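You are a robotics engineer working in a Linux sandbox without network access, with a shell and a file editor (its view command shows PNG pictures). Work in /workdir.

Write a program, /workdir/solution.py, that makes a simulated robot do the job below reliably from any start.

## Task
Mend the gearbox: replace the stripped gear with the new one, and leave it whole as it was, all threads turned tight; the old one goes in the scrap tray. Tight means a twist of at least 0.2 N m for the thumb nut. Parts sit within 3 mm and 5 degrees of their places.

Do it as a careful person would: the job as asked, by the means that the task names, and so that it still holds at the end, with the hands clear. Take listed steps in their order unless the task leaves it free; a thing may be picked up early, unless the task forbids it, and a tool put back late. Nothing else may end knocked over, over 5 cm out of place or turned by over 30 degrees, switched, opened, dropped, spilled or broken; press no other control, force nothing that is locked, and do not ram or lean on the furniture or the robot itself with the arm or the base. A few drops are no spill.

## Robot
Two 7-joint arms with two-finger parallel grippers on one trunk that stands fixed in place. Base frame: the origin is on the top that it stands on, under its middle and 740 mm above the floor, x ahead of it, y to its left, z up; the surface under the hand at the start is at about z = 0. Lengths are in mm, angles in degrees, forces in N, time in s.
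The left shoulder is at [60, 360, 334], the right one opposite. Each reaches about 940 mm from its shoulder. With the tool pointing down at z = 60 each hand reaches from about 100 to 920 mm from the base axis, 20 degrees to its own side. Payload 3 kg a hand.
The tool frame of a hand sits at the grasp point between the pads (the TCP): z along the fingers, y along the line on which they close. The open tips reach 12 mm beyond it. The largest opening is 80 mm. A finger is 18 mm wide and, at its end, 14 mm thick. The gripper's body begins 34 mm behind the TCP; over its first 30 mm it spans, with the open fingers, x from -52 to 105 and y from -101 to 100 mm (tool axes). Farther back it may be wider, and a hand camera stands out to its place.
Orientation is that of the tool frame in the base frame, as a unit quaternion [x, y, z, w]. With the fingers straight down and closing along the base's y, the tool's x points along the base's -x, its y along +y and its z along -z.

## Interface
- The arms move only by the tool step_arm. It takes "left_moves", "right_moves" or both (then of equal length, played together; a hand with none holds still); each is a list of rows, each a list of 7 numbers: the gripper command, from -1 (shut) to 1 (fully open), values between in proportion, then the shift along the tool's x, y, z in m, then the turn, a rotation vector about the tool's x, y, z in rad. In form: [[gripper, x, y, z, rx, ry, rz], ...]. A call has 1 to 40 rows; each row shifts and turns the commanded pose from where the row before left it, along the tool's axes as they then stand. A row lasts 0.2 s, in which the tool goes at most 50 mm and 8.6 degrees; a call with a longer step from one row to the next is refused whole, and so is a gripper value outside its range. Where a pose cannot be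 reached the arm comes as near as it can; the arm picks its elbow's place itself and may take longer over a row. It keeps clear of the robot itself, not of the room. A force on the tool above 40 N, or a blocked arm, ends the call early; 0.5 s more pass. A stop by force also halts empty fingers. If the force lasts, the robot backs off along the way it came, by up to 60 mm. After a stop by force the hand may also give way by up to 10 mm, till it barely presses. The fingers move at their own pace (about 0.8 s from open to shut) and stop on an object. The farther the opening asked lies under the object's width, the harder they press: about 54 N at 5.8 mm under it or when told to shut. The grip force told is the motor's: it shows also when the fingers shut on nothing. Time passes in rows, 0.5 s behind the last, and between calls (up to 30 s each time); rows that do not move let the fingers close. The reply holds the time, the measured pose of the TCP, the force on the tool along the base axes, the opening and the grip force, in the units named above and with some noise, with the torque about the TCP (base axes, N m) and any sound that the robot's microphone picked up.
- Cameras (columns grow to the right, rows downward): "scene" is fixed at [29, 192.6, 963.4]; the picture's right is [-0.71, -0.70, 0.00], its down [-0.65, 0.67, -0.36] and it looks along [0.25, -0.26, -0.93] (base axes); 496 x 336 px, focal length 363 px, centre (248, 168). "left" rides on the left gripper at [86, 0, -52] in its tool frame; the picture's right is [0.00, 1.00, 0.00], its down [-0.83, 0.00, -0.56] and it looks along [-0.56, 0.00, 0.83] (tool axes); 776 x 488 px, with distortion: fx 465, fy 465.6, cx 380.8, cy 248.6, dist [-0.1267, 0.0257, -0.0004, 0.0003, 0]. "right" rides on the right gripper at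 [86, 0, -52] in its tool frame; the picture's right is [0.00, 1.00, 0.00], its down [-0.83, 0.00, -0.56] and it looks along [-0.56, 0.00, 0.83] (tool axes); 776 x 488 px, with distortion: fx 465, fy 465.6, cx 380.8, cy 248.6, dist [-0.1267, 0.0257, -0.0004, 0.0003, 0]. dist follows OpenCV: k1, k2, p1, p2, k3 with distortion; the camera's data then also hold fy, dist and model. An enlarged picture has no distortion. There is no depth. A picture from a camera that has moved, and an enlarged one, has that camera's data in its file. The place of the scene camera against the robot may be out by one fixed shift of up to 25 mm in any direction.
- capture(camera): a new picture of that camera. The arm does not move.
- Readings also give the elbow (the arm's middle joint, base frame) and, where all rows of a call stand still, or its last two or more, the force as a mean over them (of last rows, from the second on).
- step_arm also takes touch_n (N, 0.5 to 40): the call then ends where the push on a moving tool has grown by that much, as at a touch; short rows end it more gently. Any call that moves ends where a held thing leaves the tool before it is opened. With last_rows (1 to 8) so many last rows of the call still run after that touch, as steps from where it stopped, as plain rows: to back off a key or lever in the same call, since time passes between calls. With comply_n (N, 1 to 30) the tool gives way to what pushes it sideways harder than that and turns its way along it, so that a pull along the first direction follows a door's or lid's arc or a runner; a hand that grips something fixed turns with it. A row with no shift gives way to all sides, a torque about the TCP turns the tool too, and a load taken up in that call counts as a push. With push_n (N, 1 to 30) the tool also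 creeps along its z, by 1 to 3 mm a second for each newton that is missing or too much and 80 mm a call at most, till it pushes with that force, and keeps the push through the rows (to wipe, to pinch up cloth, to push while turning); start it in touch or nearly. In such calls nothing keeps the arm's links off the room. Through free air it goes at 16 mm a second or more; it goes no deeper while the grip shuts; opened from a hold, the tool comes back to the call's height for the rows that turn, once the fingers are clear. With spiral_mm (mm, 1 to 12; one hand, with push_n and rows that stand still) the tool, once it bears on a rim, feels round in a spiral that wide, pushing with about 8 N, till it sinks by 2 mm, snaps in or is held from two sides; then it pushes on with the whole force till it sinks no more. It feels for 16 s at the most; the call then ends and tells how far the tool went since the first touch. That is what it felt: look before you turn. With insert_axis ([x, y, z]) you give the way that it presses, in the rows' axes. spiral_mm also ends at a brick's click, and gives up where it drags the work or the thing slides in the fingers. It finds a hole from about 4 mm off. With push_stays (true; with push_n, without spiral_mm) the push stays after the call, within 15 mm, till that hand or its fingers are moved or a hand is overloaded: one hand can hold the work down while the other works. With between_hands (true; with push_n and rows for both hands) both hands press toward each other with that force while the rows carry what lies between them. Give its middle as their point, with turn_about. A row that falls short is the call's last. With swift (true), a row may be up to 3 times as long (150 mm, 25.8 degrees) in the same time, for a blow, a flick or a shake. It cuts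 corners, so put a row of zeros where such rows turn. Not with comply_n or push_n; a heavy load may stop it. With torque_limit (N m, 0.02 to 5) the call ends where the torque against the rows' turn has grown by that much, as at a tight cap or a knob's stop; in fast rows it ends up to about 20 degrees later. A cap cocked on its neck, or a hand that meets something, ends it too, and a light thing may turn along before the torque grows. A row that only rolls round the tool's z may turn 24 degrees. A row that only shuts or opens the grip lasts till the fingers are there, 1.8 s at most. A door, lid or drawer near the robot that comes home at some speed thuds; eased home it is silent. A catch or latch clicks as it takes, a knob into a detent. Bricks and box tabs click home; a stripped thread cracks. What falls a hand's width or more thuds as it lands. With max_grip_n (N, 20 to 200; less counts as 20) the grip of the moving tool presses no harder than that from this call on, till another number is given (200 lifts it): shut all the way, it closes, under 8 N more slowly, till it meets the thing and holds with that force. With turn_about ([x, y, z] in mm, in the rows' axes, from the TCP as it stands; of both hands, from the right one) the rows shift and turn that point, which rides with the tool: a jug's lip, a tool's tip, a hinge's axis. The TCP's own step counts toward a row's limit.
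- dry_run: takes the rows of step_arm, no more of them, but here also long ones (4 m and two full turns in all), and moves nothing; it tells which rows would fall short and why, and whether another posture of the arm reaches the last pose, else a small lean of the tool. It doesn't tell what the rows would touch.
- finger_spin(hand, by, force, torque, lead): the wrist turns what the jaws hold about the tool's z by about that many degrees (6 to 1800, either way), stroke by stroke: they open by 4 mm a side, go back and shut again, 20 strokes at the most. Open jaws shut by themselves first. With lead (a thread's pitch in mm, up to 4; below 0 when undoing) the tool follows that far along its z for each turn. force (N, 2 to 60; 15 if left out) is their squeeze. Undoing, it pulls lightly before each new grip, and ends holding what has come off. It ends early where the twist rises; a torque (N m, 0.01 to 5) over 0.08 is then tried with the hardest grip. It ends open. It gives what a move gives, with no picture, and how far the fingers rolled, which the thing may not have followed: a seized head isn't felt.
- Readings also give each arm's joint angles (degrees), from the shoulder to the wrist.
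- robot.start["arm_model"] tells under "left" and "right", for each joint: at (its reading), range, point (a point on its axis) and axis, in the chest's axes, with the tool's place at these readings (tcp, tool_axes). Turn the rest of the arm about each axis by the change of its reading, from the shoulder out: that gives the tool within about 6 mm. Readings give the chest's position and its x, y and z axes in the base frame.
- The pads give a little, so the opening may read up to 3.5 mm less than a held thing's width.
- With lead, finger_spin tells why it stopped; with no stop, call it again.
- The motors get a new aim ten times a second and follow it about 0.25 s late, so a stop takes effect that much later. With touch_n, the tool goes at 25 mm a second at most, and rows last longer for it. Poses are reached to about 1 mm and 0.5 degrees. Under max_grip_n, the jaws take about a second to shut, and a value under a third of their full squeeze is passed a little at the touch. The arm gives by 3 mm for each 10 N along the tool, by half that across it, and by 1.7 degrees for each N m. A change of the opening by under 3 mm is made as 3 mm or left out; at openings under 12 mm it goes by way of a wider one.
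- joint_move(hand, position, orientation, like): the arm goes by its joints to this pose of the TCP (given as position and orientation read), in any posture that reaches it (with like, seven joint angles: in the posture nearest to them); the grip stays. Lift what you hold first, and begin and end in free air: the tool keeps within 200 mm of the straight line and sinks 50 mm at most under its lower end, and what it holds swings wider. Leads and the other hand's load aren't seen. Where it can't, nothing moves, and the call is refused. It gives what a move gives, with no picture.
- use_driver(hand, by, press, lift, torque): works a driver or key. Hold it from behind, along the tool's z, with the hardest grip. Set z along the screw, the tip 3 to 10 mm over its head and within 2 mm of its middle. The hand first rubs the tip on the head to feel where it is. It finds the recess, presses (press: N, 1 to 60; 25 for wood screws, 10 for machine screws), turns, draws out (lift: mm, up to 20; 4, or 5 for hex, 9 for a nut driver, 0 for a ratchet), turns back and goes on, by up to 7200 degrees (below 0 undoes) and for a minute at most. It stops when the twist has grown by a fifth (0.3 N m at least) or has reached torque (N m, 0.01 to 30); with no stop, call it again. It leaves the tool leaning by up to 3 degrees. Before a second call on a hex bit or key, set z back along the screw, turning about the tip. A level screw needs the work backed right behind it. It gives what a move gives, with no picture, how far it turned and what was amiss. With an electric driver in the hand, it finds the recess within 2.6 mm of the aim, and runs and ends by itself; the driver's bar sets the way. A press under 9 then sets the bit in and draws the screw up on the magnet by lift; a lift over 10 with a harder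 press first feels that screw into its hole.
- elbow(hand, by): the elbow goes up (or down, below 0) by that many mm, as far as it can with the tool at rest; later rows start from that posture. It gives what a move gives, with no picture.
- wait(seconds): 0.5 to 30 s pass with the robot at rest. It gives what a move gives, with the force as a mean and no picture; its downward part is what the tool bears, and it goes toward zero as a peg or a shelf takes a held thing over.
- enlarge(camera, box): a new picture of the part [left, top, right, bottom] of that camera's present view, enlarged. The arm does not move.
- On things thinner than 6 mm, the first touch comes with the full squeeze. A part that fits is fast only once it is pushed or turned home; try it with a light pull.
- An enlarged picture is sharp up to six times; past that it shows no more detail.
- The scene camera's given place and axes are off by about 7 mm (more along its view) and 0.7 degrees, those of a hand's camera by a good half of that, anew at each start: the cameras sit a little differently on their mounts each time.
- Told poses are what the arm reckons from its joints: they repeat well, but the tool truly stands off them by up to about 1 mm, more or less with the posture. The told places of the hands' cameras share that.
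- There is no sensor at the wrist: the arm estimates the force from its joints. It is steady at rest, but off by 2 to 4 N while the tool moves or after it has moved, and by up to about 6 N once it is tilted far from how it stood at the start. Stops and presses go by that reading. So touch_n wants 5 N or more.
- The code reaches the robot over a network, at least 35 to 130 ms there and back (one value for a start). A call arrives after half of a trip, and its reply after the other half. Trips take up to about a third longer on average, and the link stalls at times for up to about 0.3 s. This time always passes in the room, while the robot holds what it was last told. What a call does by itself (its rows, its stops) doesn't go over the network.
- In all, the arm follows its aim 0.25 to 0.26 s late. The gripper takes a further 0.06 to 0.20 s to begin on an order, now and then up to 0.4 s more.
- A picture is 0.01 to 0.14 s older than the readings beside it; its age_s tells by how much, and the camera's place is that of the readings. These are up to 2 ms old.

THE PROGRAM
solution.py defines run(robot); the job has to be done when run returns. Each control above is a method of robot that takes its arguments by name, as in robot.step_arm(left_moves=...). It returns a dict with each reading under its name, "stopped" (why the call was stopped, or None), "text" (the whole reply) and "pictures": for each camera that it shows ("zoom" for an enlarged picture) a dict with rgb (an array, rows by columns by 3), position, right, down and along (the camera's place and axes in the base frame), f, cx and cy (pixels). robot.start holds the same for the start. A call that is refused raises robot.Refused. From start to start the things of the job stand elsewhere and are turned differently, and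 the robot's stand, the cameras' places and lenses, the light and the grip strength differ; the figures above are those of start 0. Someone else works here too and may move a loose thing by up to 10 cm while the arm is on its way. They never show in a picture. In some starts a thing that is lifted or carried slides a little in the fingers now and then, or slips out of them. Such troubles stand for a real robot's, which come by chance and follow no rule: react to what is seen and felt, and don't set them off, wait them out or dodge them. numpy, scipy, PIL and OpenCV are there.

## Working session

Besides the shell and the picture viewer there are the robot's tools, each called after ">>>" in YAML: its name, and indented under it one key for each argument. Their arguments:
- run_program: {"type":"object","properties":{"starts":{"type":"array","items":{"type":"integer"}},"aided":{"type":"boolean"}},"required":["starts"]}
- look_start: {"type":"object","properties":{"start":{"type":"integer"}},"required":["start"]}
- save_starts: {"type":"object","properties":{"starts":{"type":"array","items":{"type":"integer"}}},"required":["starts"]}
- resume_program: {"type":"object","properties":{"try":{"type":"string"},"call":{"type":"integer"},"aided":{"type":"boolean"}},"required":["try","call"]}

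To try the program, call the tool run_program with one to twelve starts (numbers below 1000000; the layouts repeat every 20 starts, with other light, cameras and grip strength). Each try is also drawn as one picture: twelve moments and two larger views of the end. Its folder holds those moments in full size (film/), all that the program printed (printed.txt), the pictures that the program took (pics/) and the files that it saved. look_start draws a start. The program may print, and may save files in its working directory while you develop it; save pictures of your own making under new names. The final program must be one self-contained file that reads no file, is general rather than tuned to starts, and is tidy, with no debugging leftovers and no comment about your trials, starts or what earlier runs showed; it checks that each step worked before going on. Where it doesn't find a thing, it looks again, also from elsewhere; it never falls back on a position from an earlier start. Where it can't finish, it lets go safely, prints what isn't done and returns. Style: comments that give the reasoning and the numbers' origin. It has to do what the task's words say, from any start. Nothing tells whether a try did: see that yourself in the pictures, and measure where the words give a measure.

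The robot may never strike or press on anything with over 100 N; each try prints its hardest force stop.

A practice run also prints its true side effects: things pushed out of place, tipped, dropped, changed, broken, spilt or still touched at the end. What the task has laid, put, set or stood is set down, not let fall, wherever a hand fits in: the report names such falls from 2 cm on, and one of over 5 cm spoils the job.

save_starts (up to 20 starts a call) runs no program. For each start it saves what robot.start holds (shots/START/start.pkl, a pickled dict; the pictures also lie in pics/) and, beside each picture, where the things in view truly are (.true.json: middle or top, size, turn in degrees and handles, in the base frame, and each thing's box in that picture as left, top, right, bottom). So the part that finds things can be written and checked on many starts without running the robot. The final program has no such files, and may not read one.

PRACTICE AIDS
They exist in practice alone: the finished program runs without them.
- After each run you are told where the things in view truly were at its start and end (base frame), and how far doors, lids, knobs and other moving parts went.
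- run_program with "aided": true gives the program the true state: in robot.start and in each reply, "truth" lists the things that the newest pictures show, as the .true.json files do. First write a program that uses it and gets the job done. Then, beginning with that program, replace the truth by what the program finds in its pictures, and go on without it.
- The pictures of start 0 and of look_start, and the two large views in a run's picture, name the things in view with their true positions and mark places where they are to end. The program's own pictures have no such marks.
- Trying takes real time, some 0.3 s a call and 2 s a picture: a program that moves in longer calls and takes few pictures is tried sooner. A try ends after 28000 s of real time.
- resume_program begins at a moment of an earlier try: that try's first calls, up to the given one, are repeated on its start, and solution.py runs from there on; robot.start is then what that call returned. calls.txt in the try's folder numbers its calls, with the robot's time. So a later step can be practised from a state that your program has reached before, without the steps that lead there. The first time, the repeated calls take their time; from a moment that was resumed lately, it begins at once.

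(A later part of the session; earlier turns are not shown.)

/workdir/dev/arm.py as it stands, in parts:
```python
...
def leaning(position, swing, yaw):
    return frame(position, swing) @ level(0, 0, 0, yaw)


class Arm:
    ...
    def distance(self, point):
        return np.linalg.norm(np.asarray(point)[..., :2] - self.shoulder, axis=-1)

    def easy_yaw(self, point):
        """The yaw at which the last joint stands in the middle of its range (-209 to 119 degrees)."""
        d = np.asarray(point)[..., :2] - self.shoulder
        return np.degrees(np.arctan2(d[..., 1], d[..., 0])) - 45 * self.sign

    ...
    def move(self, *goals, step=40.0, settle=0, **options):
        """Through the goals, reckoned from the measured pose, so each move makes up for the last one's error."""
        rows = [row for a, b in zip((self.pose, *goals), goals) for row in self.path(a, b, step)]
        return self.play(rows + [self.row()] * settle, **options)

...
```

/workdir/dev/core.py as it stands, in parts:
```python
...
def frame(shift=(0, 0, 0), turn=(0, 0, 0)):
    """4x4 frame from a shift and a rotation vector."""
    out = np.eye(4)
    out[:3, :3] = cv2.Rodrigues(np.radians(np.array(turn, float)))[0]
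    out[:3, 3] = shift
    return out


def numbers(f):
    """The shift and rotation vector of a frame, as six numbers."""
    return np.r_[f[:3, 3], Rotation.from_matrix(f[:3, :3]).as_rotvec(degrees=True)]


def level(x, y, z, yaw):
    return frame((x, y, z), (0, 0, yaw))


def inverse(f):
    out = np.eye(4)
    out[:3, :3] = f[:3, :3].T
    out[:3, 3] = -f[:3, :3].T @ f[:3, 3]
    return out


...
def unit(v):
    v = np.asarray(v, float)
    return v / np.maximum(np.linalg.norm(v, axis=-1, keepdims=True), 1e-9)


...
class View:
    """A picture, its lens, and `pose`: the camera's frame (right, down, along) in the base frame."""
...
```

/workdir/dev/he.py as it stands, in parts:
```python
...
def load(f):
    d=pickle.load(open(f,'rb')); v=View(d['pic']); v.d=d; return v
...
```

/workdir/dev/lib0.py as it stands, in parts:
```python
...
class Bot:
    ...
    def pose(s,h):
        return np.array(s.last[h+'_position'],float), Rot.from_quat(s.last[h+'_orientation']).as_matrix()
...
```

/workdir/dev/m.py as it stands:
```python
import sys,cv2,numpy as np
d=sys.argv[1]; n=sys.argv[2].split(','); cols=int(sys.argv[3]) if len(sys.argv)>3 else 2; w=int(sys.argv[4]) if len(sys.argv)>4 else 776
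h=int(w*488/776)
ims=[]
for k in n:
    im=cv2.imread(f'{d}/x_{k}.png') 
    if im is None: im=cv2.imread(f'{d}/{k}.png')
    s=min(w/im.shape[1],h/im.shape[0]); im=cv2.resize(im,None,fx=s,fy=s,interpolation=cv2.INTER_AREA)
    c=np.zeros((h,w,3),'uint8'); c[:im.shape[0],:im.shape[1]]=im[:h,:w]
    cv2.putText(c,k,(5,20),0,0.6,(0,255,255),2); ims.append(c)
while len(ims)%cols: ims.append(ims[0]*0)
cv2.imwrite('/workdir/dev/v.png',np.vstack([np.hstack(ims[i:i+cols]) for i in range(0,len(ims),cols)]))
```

View /workdir/runs/015_start2/film.png

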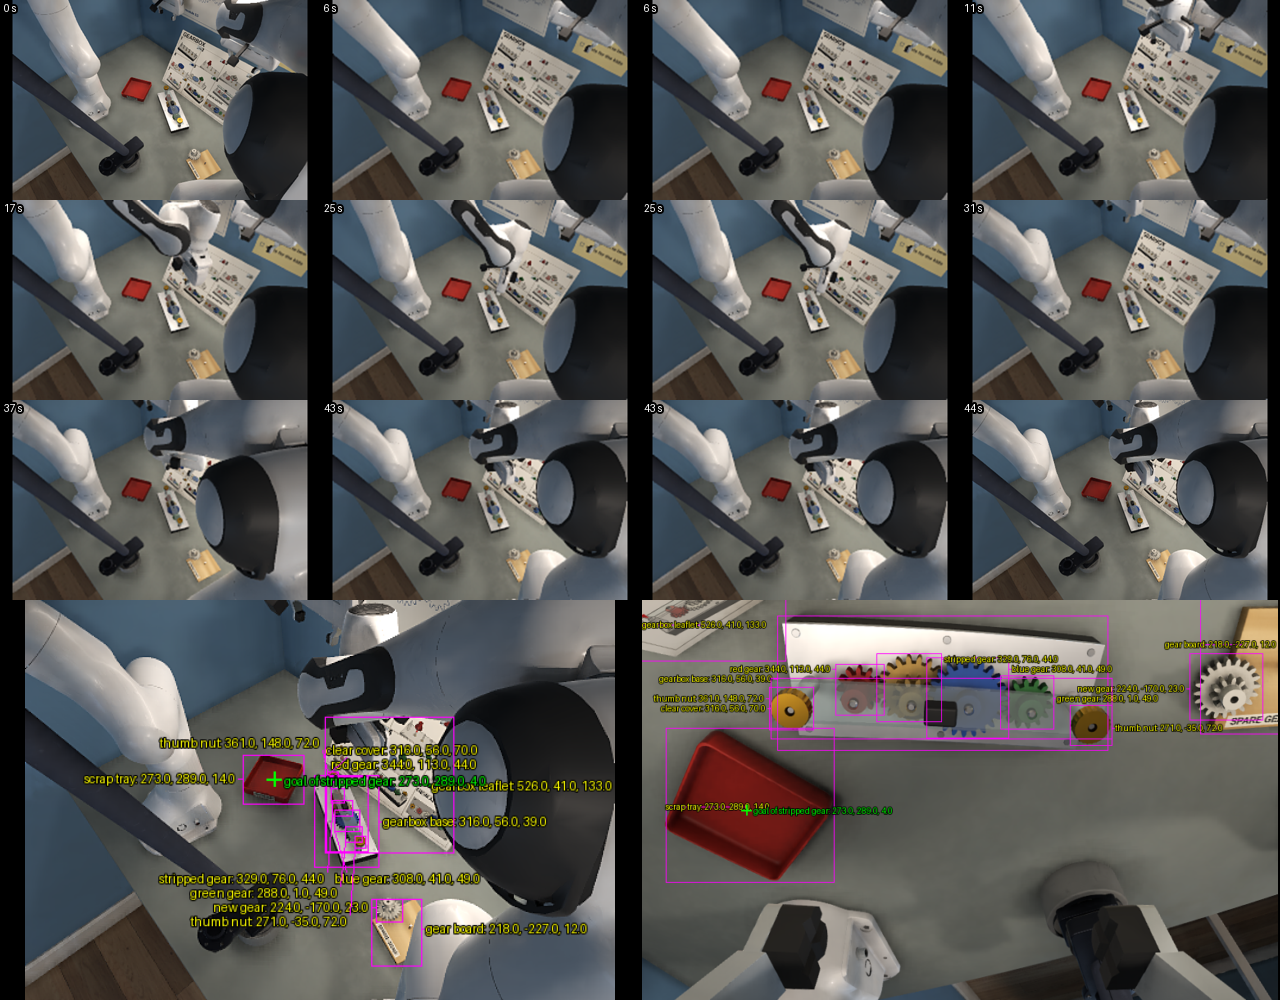

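```bash
cd /workdir && ls runs/015_start2/film; python - <<'E'
import pickle,numpy as np
for s in range(20):
    st=pickle.load(open(f'/workdir/shots/{s}/start.pkl','rb'))
    p=st['pictures']['scene']
    print(s,st['left_position'],st['left_elbow'],st['right_position'],st['right_elbow'],np.round(p['position']),np.round(p['along'],2),round(p['f']))
E
```

```text
00_0s.png
01_6s.png
02_6s.png
03_11s.png
04_17s.png
05_25s.png
06_25s.png
07_31s.png
08_37s.png
09_43s.png
10_43s.png
11_44s.png
0 [490.8, 346.0, 350.6] [24.0, 359.8, 659.3] [516.3, -108.5, 345.2] [107.0, -332.1, 656.1] [ 29. 193. 963.] [ 0.25 -0.26 -0.93] 363
1 [437.4, 481.4, 356.2] [-11.1, 341.1, 651.8] [558.9, -13.6, 346.8] [172.0, -286.1, 632.1] [-140. -298.  687.] [ 0.57  0.53 -0.63] 386
2 [586.8, 380.7, 289.4] [138.0, 363.1, 651.1] [468.2, -129.5, 354.4] [72.8, -381.1, 659.9] [ -96. -318.  837.] [ 0.41  0.45 -0.79] 325
3 [486.7, 272.2, 299.8] [45.2, 356.1, 660.1] [540.3, -147.3, 274.0] [135.0, -327.0, 650.0] [-92.  25. 859.] [ 0.38  0.14 -0.92] 208
4 [577.5, 337.7, 249.3] [147.1, 356.0, 648.9] [507.3, -217.7, 261.8] [91.2, -333.2, 658.1] [  99. -568.  664.] [ 0.29  0.71 -0.64] 427
5 [599.4, 194.7, 308.4] [161.1, 331.0, 642.9] [558.9, -248.0, 305.0] [116.0, -344.9, 654.9] [  18. -798.  353.] [ 0.49  0.83 -0.27] 462
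6 [560.6, -66.7, 307.4] [206.1, 244.1, 602.0] [394.7, -453.1, 258.3] [-22.0, -327.0, 647.9] [ -27. -231.  946.] [ 0.32  0.22 -0.92] 400
7 [515.7, 156.0, 285.7] [104.1, 325.8, 655.9] [474.8, -295.7, 288.1] [34.1, -354.9, 659.8] [-18.  72. 910.] [ 0.36 -0.14 -0.92] 362
8 [617.1, 228.0, 250.7] [190.2, 333.1, 632.1] [594.5, -228.5, 285.0] [158.0, -336.9, 644.8] [ 79. -29. 971.] [ 0.22  0.03 -0.98] 421
9 [581.4, 99.4, 326.5] [166.1, 309.9, 639.0] [480.0, -316.2, 263.6] [50.1, -353.8, 660.0] [111. 192. 903.] [ 0.22 -0.28 -0.94] 316
10 [519.4, 412.3, 306.0] [70.0, 361.0, 660.0] [584.5, -135.6, 352.4] [152.0, -322.0, 645.0] [ -155. -1371.   474.] [ 0.31  0.93 -0.2 ] 462
11 [550.6, 332.4, 309.7] [97.1, 355.0, 658.8] [616.9, -200.9, 353.3] [163.0, -331.9, 642.9] [ 122. -230.  969.] [ 0.23  0.39 -0.89] 383
12 [601.0, 283.2, 337.1] [139.9, 349.0, 651.0] [578.0, -198.1, 305.6] [142.0, -335.1, 648.8] [-16.  40. 958.] [ 0.39 -0.02 -0.92] 365
13 [578.7, 366.3, 262.0] [141.9, 361.1, 650.0] [570.5, -142.4, 298.6] [152.1, -321.9, 645.0] [ 55.  96. 987.] [ 0.33 -0.09 -0.94] 462
14 [611.4, 248.7, 294.2] [164.8, 340.1, 642.0] [488.8, -214.6, 250.3] [85.0, -345.9, 658.9] [ 90. 192. 948.] [ 0.21 -0.25 -0.95] 375
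15 [485.4, -2.0, 318.5] [135.0, 299.1, 646.0] [434.9, -328.6, 249.5] [10.1, -352.8, 657.0] [  20. -138.  928.] [ 0.28  0.08 -0.96] 389
16 [490.4, 477.7, 292.0] [60.0, 358.9, 661.0] [558.3, -42.3, 352.2] [160.8, -298.9, 639.1] [ 133. -564.  743.] [ 0.27  0.62 -0.73] 462
17 [508.9, 174.8, 298.4] [89.9, 338.9, 659.1] [566.8, -318.9, 308.9] [112.9, -354.1, 656.1] [-168.   80. 1280.] [ 0.4  -0.09 -0.91] 462
18 [492.2, 260.6, 302.4] [51.0, 350.0, 660.0] [541.7, -184.8, 260.4] [132.9, -332.9, 651.1] [-85.   4. 861.] [ 0.42  0.02 -0.91] 219
19 [636.7, 209.3, 252.3] [208.1, 328.0, 622.9] [593.5, -243.4, 318.6] [143.0, -342.1, 649.1] [-77.  -3. 868.] [ 0.5  -0.02 -0.87] 216
```

```bash
cd /workdir && cat > dev/e2.py <<'E'
import pickle
def snap(a,tag):
    r=a.robot.capture(camera=a.side); pic=r['pictures'][a.side]
    pickle.dump(dict(pic=pic,side=a.side,pose=a.pose,width=a.width,truth=r.get('truth')),open(f'x_{tag}.pkl','wb'))
    cv2.imwrite(f'x_{tag}.png',pic['rgb'][:,:,::-1])
def run(robot):
    L,R=Arm(robot,'left'),Arm(robot,'right')
    for a in (L,R):
        P=a.pose.copy(); P[2,3]=max(P[2,3],320); print(a.move(P))
    print(R.move(level(400,-420,340,0)))
    print(L.move(level(380,0,340,0)))
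    for i,(p,sw,y) in enumerate([((400,0,400),(0,-70,0),0),((400,-100,450),(0,-80,0),0),((400,0,400),(0,-70,0),40),((350,0,400),(0,-70,0),-45)]):
        P=frame(p)@level(0,0,0,y)@frame(turn=sw)
        print(L.move(P,settle=2),L.pose[:3,3]); snap(L,f'u{i}')
    L.move(level(380,0,340,0))
    print(L.move(level(330,0,200,0)))
    print(L.move(level(330,0,200,-170),settle=2)); snap(L,'m0')
    print(L.move(leaning((300,-100,150),(0,30,0),-190),settle=2)); snap(L,'m1')
E
cat dev/core.py dev/arm.py dev/e2.py > solution.py
```

```text
(no output)
```

>>> run_program:
  starts: [1,8]

```text
start 1: the program ran to its end; ended at 35 s after 18 calls; force stops 0; side effects: none; picture: runs/016_start1/film.png
truly, at the start (base frame, mm): gearbox base middle [285.0, 112.0, 39.0], turned -119.0 degrees; red gear middle [315.0, 167.0, 44.0], turned -119.0 degrees; new gear middle [301.0, -129.0, 24.0], turned 167.0 degrees; blue gear middle [276.0, 97.0, 49.0], turned -119.0 degrees; green gear middle [255.0, 57.0, 49.0], turned -119.0 degrees; clear cover middle [285.0, 112.0, 70.0], turned -119.0 degrees; thumb nut middle [334.0, 201.0, 72.0], turned -119.0 degrees; thumb nut middle [235.0, 22.0, 72.0], turned -119.0 degrees; stripped gear middle [298.0, 130.0, 44.0], turned -119.0 degrees; scrap top [284.0, 372.0, 4.0], turned -90.0 degrees; gearbox leaflet middle [544.0, 120.0, 133.0], turned -91.0 degrees; scrap tray middle [284.0, 372.0, 14.0], turned -90.0 degrees; gear board middle [318.0, -80.0, 12.0], turned -90.0 degrees
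truly, at the end (base frame, mm): gearbox base middle [285.0, 112.0, 39.0], turned -119.0 degrees; red gear middle [315.0, 167.0, 44.0], turned -119.0 degrees; new gear middle [301.0, -129.0, 24.0], turned 167.0 degrees; blue gear middle [276.0, 97.0, 49.0], turned -119.0 degrees; green gear middle [255.0, 57.0, 49.0], turned -119.0 degrees; clear cover middle [285.0, 112.0, 70.0], turned -119.0 degrees; thumb nut middle [334.0, 201.0, 72.0], turned -119.0 degrees; thumb nut middle [235.0, 22.0, 72.0], turned -119.0 degrees; stripped gear middle [298.0, 130.0, 44.0], turned -119.0 degrees; scrap top [284.0, 372.0, 4.0], turned -90.0 degrees; gear board middle [318.0, -80.0, 12.0], turned -90.0 degrees; gearbox leaflet middle [544.0, 120.0, 133.0], turned -91.0 degrees
None
None
None
None
None [400.2   0.5 399.1]
None [ 400.5 -100.3  450.2]
None [ 3.996e+02 -2.000e-01  3.999e+02]
None [350.6  -0.6 400. ]
None
None
None

start 8: the program ran to its end; ended at 32 s after 18 calls; force stops 0; side effects: none; picture: runs/016_start8/film.png
truly, at the start (base frame, mm): gearbox base middle [263.0, -23.0, 39.0], turned -141.0 degrees; red gear middle [312.0, 16.0, 44.0], turned -141.0 degrees; new gear middle [404.0, -227.0, 24.0], turned -128.0 degrees; blue gear middle [250.0, -34.0, 49.0], turned -141.0 degrees; green gear middle [215.0, -63.0, 49.0], turned -141.0 degrees; clear cover middle [263.0, -23.0, 70.0], turned -141.0 degrees; thumb nut middle [343.0, 41.0, 72.0], turned -141.0 degrees; thumb nut middle [184.0, -88.0, 72.0], turned -141.0 degrees; stripped gear middle [283.0, -11.0, 44.0], turned -141.0 degrees; scrap top [346.0, 279.0, 4.0], turned -122.0 degrees; gearbox leaflet middle [607.0, -15.0, 133.0], turned -87.0 degrees; gear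 board middle [398.0, -222.0, 12.0], turned -128.0 degrees; scrap tray middle [346.0, 279.0, 14.0], turned -122.0 degrees
truly, at the end (base frame, mm): gearbox base middle [263.0, -23.0, 39.0], turned -141.0 degrees; red gear middle [312.0, 16.0, 44.0], turned -141.0 degrees; new gear middle [404.0, -227.0, 24.0], turned -128.0 degrees; blue gear middle [250.0, -34.0, 49.0], turned -141.0 degrees; green gear middle [215.0, -63.0, 49.0], turned -141.0 degrees; clear cover middle [263.0, -23.0, 70.0], turned -141.0 degrees; thumb nut middle [343.0, 41.0, 72.0], turned -141.0 degrees; thumb nut middle [184.0, -88.0, 72.0], turned -141.0 degrees; stripped gear middle [283.0, -11.0, 44.0], turned -141.0 degrees; scrap top [346.0, 279.0, 4.0], turned -122.0 degrees; gear board middle [398.0, -222.0, 12.0], turned -128.0 degrees; gearbox leaflet middle [607.0, -15.0, 133.0], turned -87.0 degrees; scrap tray middle [346.0, 279.0, 14.0], turned -122.0 degrees
None
None
None
None
None [4.012e+02 2.000e-01 3.998e+02]
None [ 399.7 -100.4  450. ]
None [4.001e+02 2.000e-01 4.000e+02]
None [3.509e+02 2.000e-01 4.001e+02]
None
None
None
```

```bash
cd /workdir && python dev/m.py runs/016_start1 u0,u1,u2,u3,m0,m1 2 776
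```

```text
(no output)
```

View /workdir/dev/v.png

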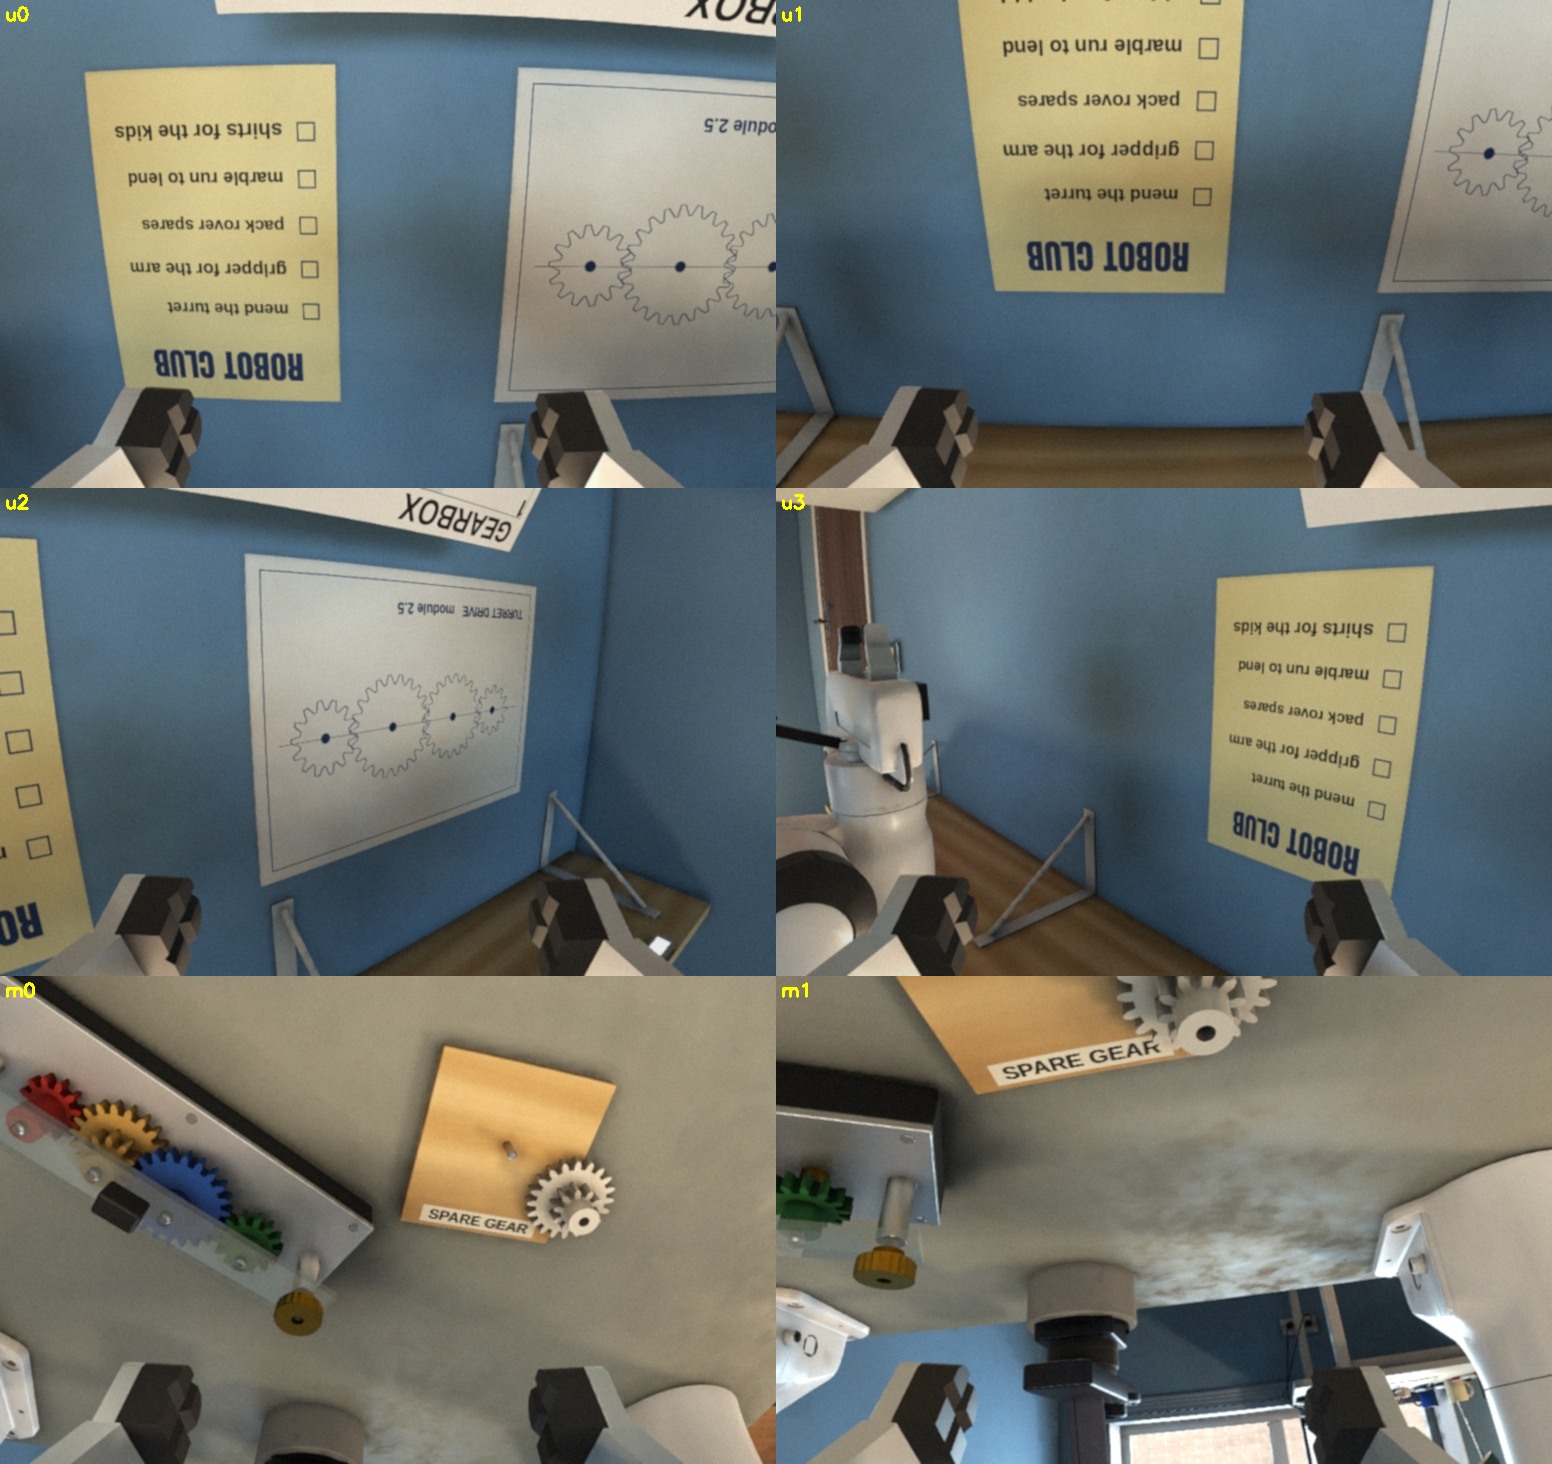

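```bash
cd /workdir/dev && cat > t4.py <<'E'
from core import *
import pickle
np.set_printoptions(suppress=True,precision=1)
def ld(d,k):
    x=pickle.load(open(f'/workdir/runs/{d}/x_{k}.pkl','rb')); return View(x['pic'])
def ray(v,p):
    K=np.array([[v.focal[0],0,v.centre[0]],[0,v.focal[1],v.centre[1]],[0,0,1]])
    xy=cv2.undistortPoints(np.array([[p]],float),K,v.dist)[0,0]
    return v.pose[:3,3],unit(v.pose[:3,:3]@np.r_[xy,1])
def tri(*obs):
    A=np.zeros((3,3));b=np.zeros(3)
    for v,p in obs:
        o,d=ray(v,p); M=np.eye(3)-np.outer(d,d); A+=M;b+=M@o
    return np.linalg.solve(A,b)
def hit(v,p,k,val):
    o,d=ray(v,p); return o+d*(val-o[k])/d[k]
U=[ld('016_start1',k) for k in('u0','u1','u2','u3','m0','m1')]
a=tri((U[0],(340,401)),(U[1],(449,292)),(U[3],(618,405))); print('poster',a, tri((U[0],(495,402)),(U[1],(601,292)),(U[2],(261,398))))
X=tri((U[0],(495,402)),(U[1],(601,292)),(U[2],(261,398)))[0]
s=hit(U[1],(400,428),0,X); print('shelf/wall',s)
print('corner wall',hit(U[2],(597,362),0,X), hit(U[2],(610,20),0,X))
print('front corner',hit(U[2],(709,416),2,s[2]),'bracket',hit(U[2],(658,427),2,s[2]),hit(U[2],(552,305),0,X),hit(U[3],(203,456),2,s[2]),hit(U[1],(615,316),0,X))
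print('mast',hit(U[5],(252,297),2,0),hit(U[5],(305,287),2,0),hit(U[5],(358,295),2,0),hit(U[4],(310,426),2,0))
print('base',hit(U[5],(610,235),2,0),hit(U[5],(776,175),2,0),hit(U[5],(598,298),2,0),'table edge',hit(U[5],(500,315),2,0))
E
python t4.py; python m.py ../runs/016_start8 u0,u1,u2,u3,m0,m1 3 500
```

```text
poster [694.3 -38.8 571.3] [708.7 109.2 585.2]
shelf/wall [708.7 -79.  755.9]
corner wall [708.7 861.2 802.9] [708.7 751.9 144.9]
front corner [459.3 728.2 755.9] bracket [508.  637.8 755.9] [708.7 636.  616.3] [ 507.9 -491.3  755.9] [708.7 129.8 614.6]
mast [30.3 46.8  0. ] [37.2 -4.9  0. ] [  1.4 -44.7   0. ] [46.  13.5  0. ]
base [  57.1 -259.4    0. ] [ 117.9 -362.8    0. ] [-110.2 -294.9    0. ] table edge [-123.1 -185.4    0. ]
```

View /workdir/dev/v.png

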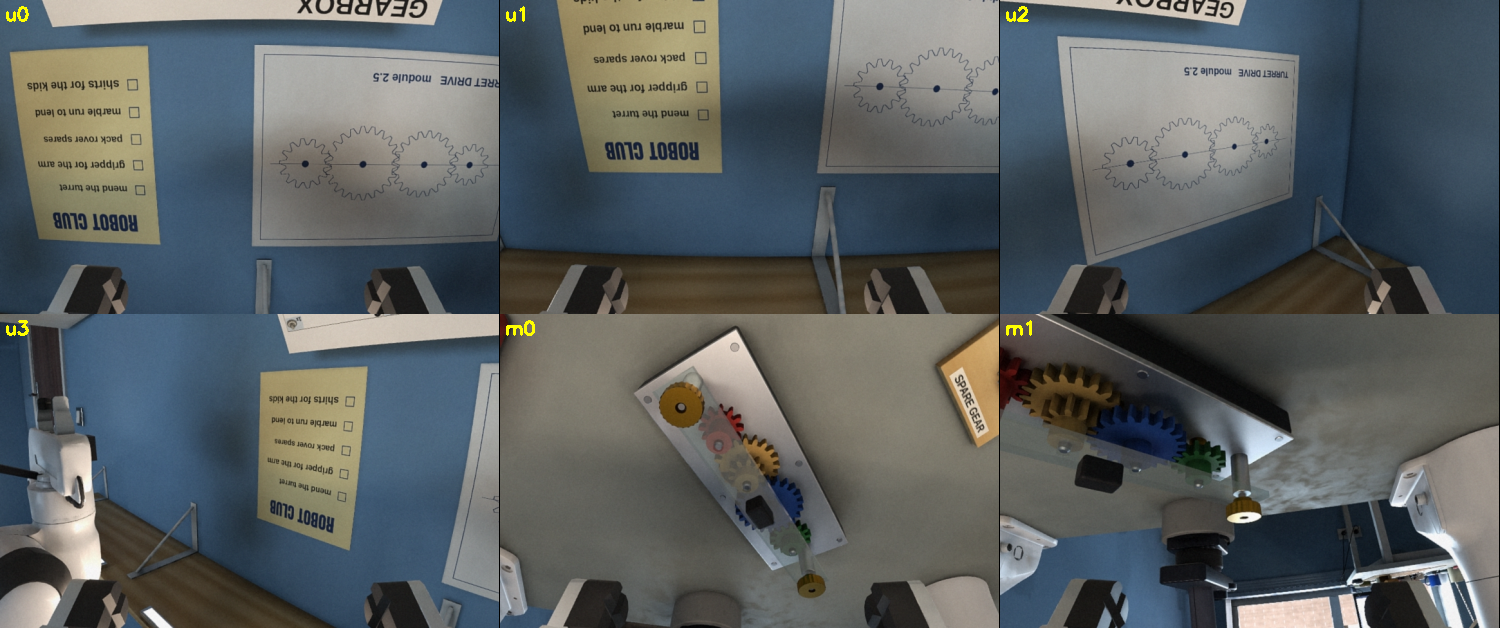

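```bash
cd /workdir
cat > dev/e2.py <<'E'
import pickle
def snap(a,tag):
    r=a.robot.capture(camera=a.side); pic=r['pictures'][a.side]
    pickle.dump(dict(pic=pic,side=a.side,pose=a.pose,width=a.width,truth=r.get('truth')),open(f'x_{tag}.pkl','wb'))
    cv2.imwrite(f'x_{tag}.png',pic['rgb'][:,:,::-1])
    return {t['name']:t for t in r['truth']}
def mv(a,*g,**k):
    s=a.move(*g,**k); e=numbers(inverse(g[-1])@a.pose)
    if s or np.abs(e).max()>2: print(a.side,np.round(numbers(g[-1])),s,np.round(e,1))
def run(robot):
    L,R=Arm(robot,'left'),Arm(robot,'right')
    for a in (R,L):
        P=a.pose.copy(); P[2,3]=max(P[2,3],310)
        mv(a,P,level(350,560*a.sign,380,90*a.sign)) if a is R else mv(a,P)
    T={}
    mv(L,leaning((400,0,410),(0,30,0),0),settle=2); T.update(snap(L,'high'))
    mv(L,leaning((380,-240,270),(0,34,0),0),settle=2); T.update(snap(L,'mid'))
    if 'new gear' in T:
        c=T['new gear']['centre']
        mv(L,level(c[0],c[1],130,-60),settle=2); snap(L,'new')
    c=np.array(T['gearbox base']['centre']); c[2]=50
    mv(L,frame((0,0,80))@L.pose)
    for a in (L,R):
        away=np.r_[unit(c[:2]-a.shoulder),0]; side=np.cross([0,0,1],away); e=a.easy_yaw(c)
        k=np.clip((520-a.distance(c))/10,-10,20)
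        for i,(sw,dy) in enumerate([(side*k,-100),(side*k+away*12,-30),(side*k-away*12,40),(side*k,110)][::-a.sign]):
            P=leaning(c,sw,e+dy)@frame((0,0,130))
            if i==0: mv(a,frame((0,0,60))@P)
            mv(a,P,settle=2); snap(a,f'{a.side}{i}')
        if a is L: mv(a,frame((0,0,100))@a.pose,level(350,560*a.sign,380,90*a.sign))
E
cat dev/core.py dev/arm.py dev/e2.py > solution.py
```

```text
(no output)
```

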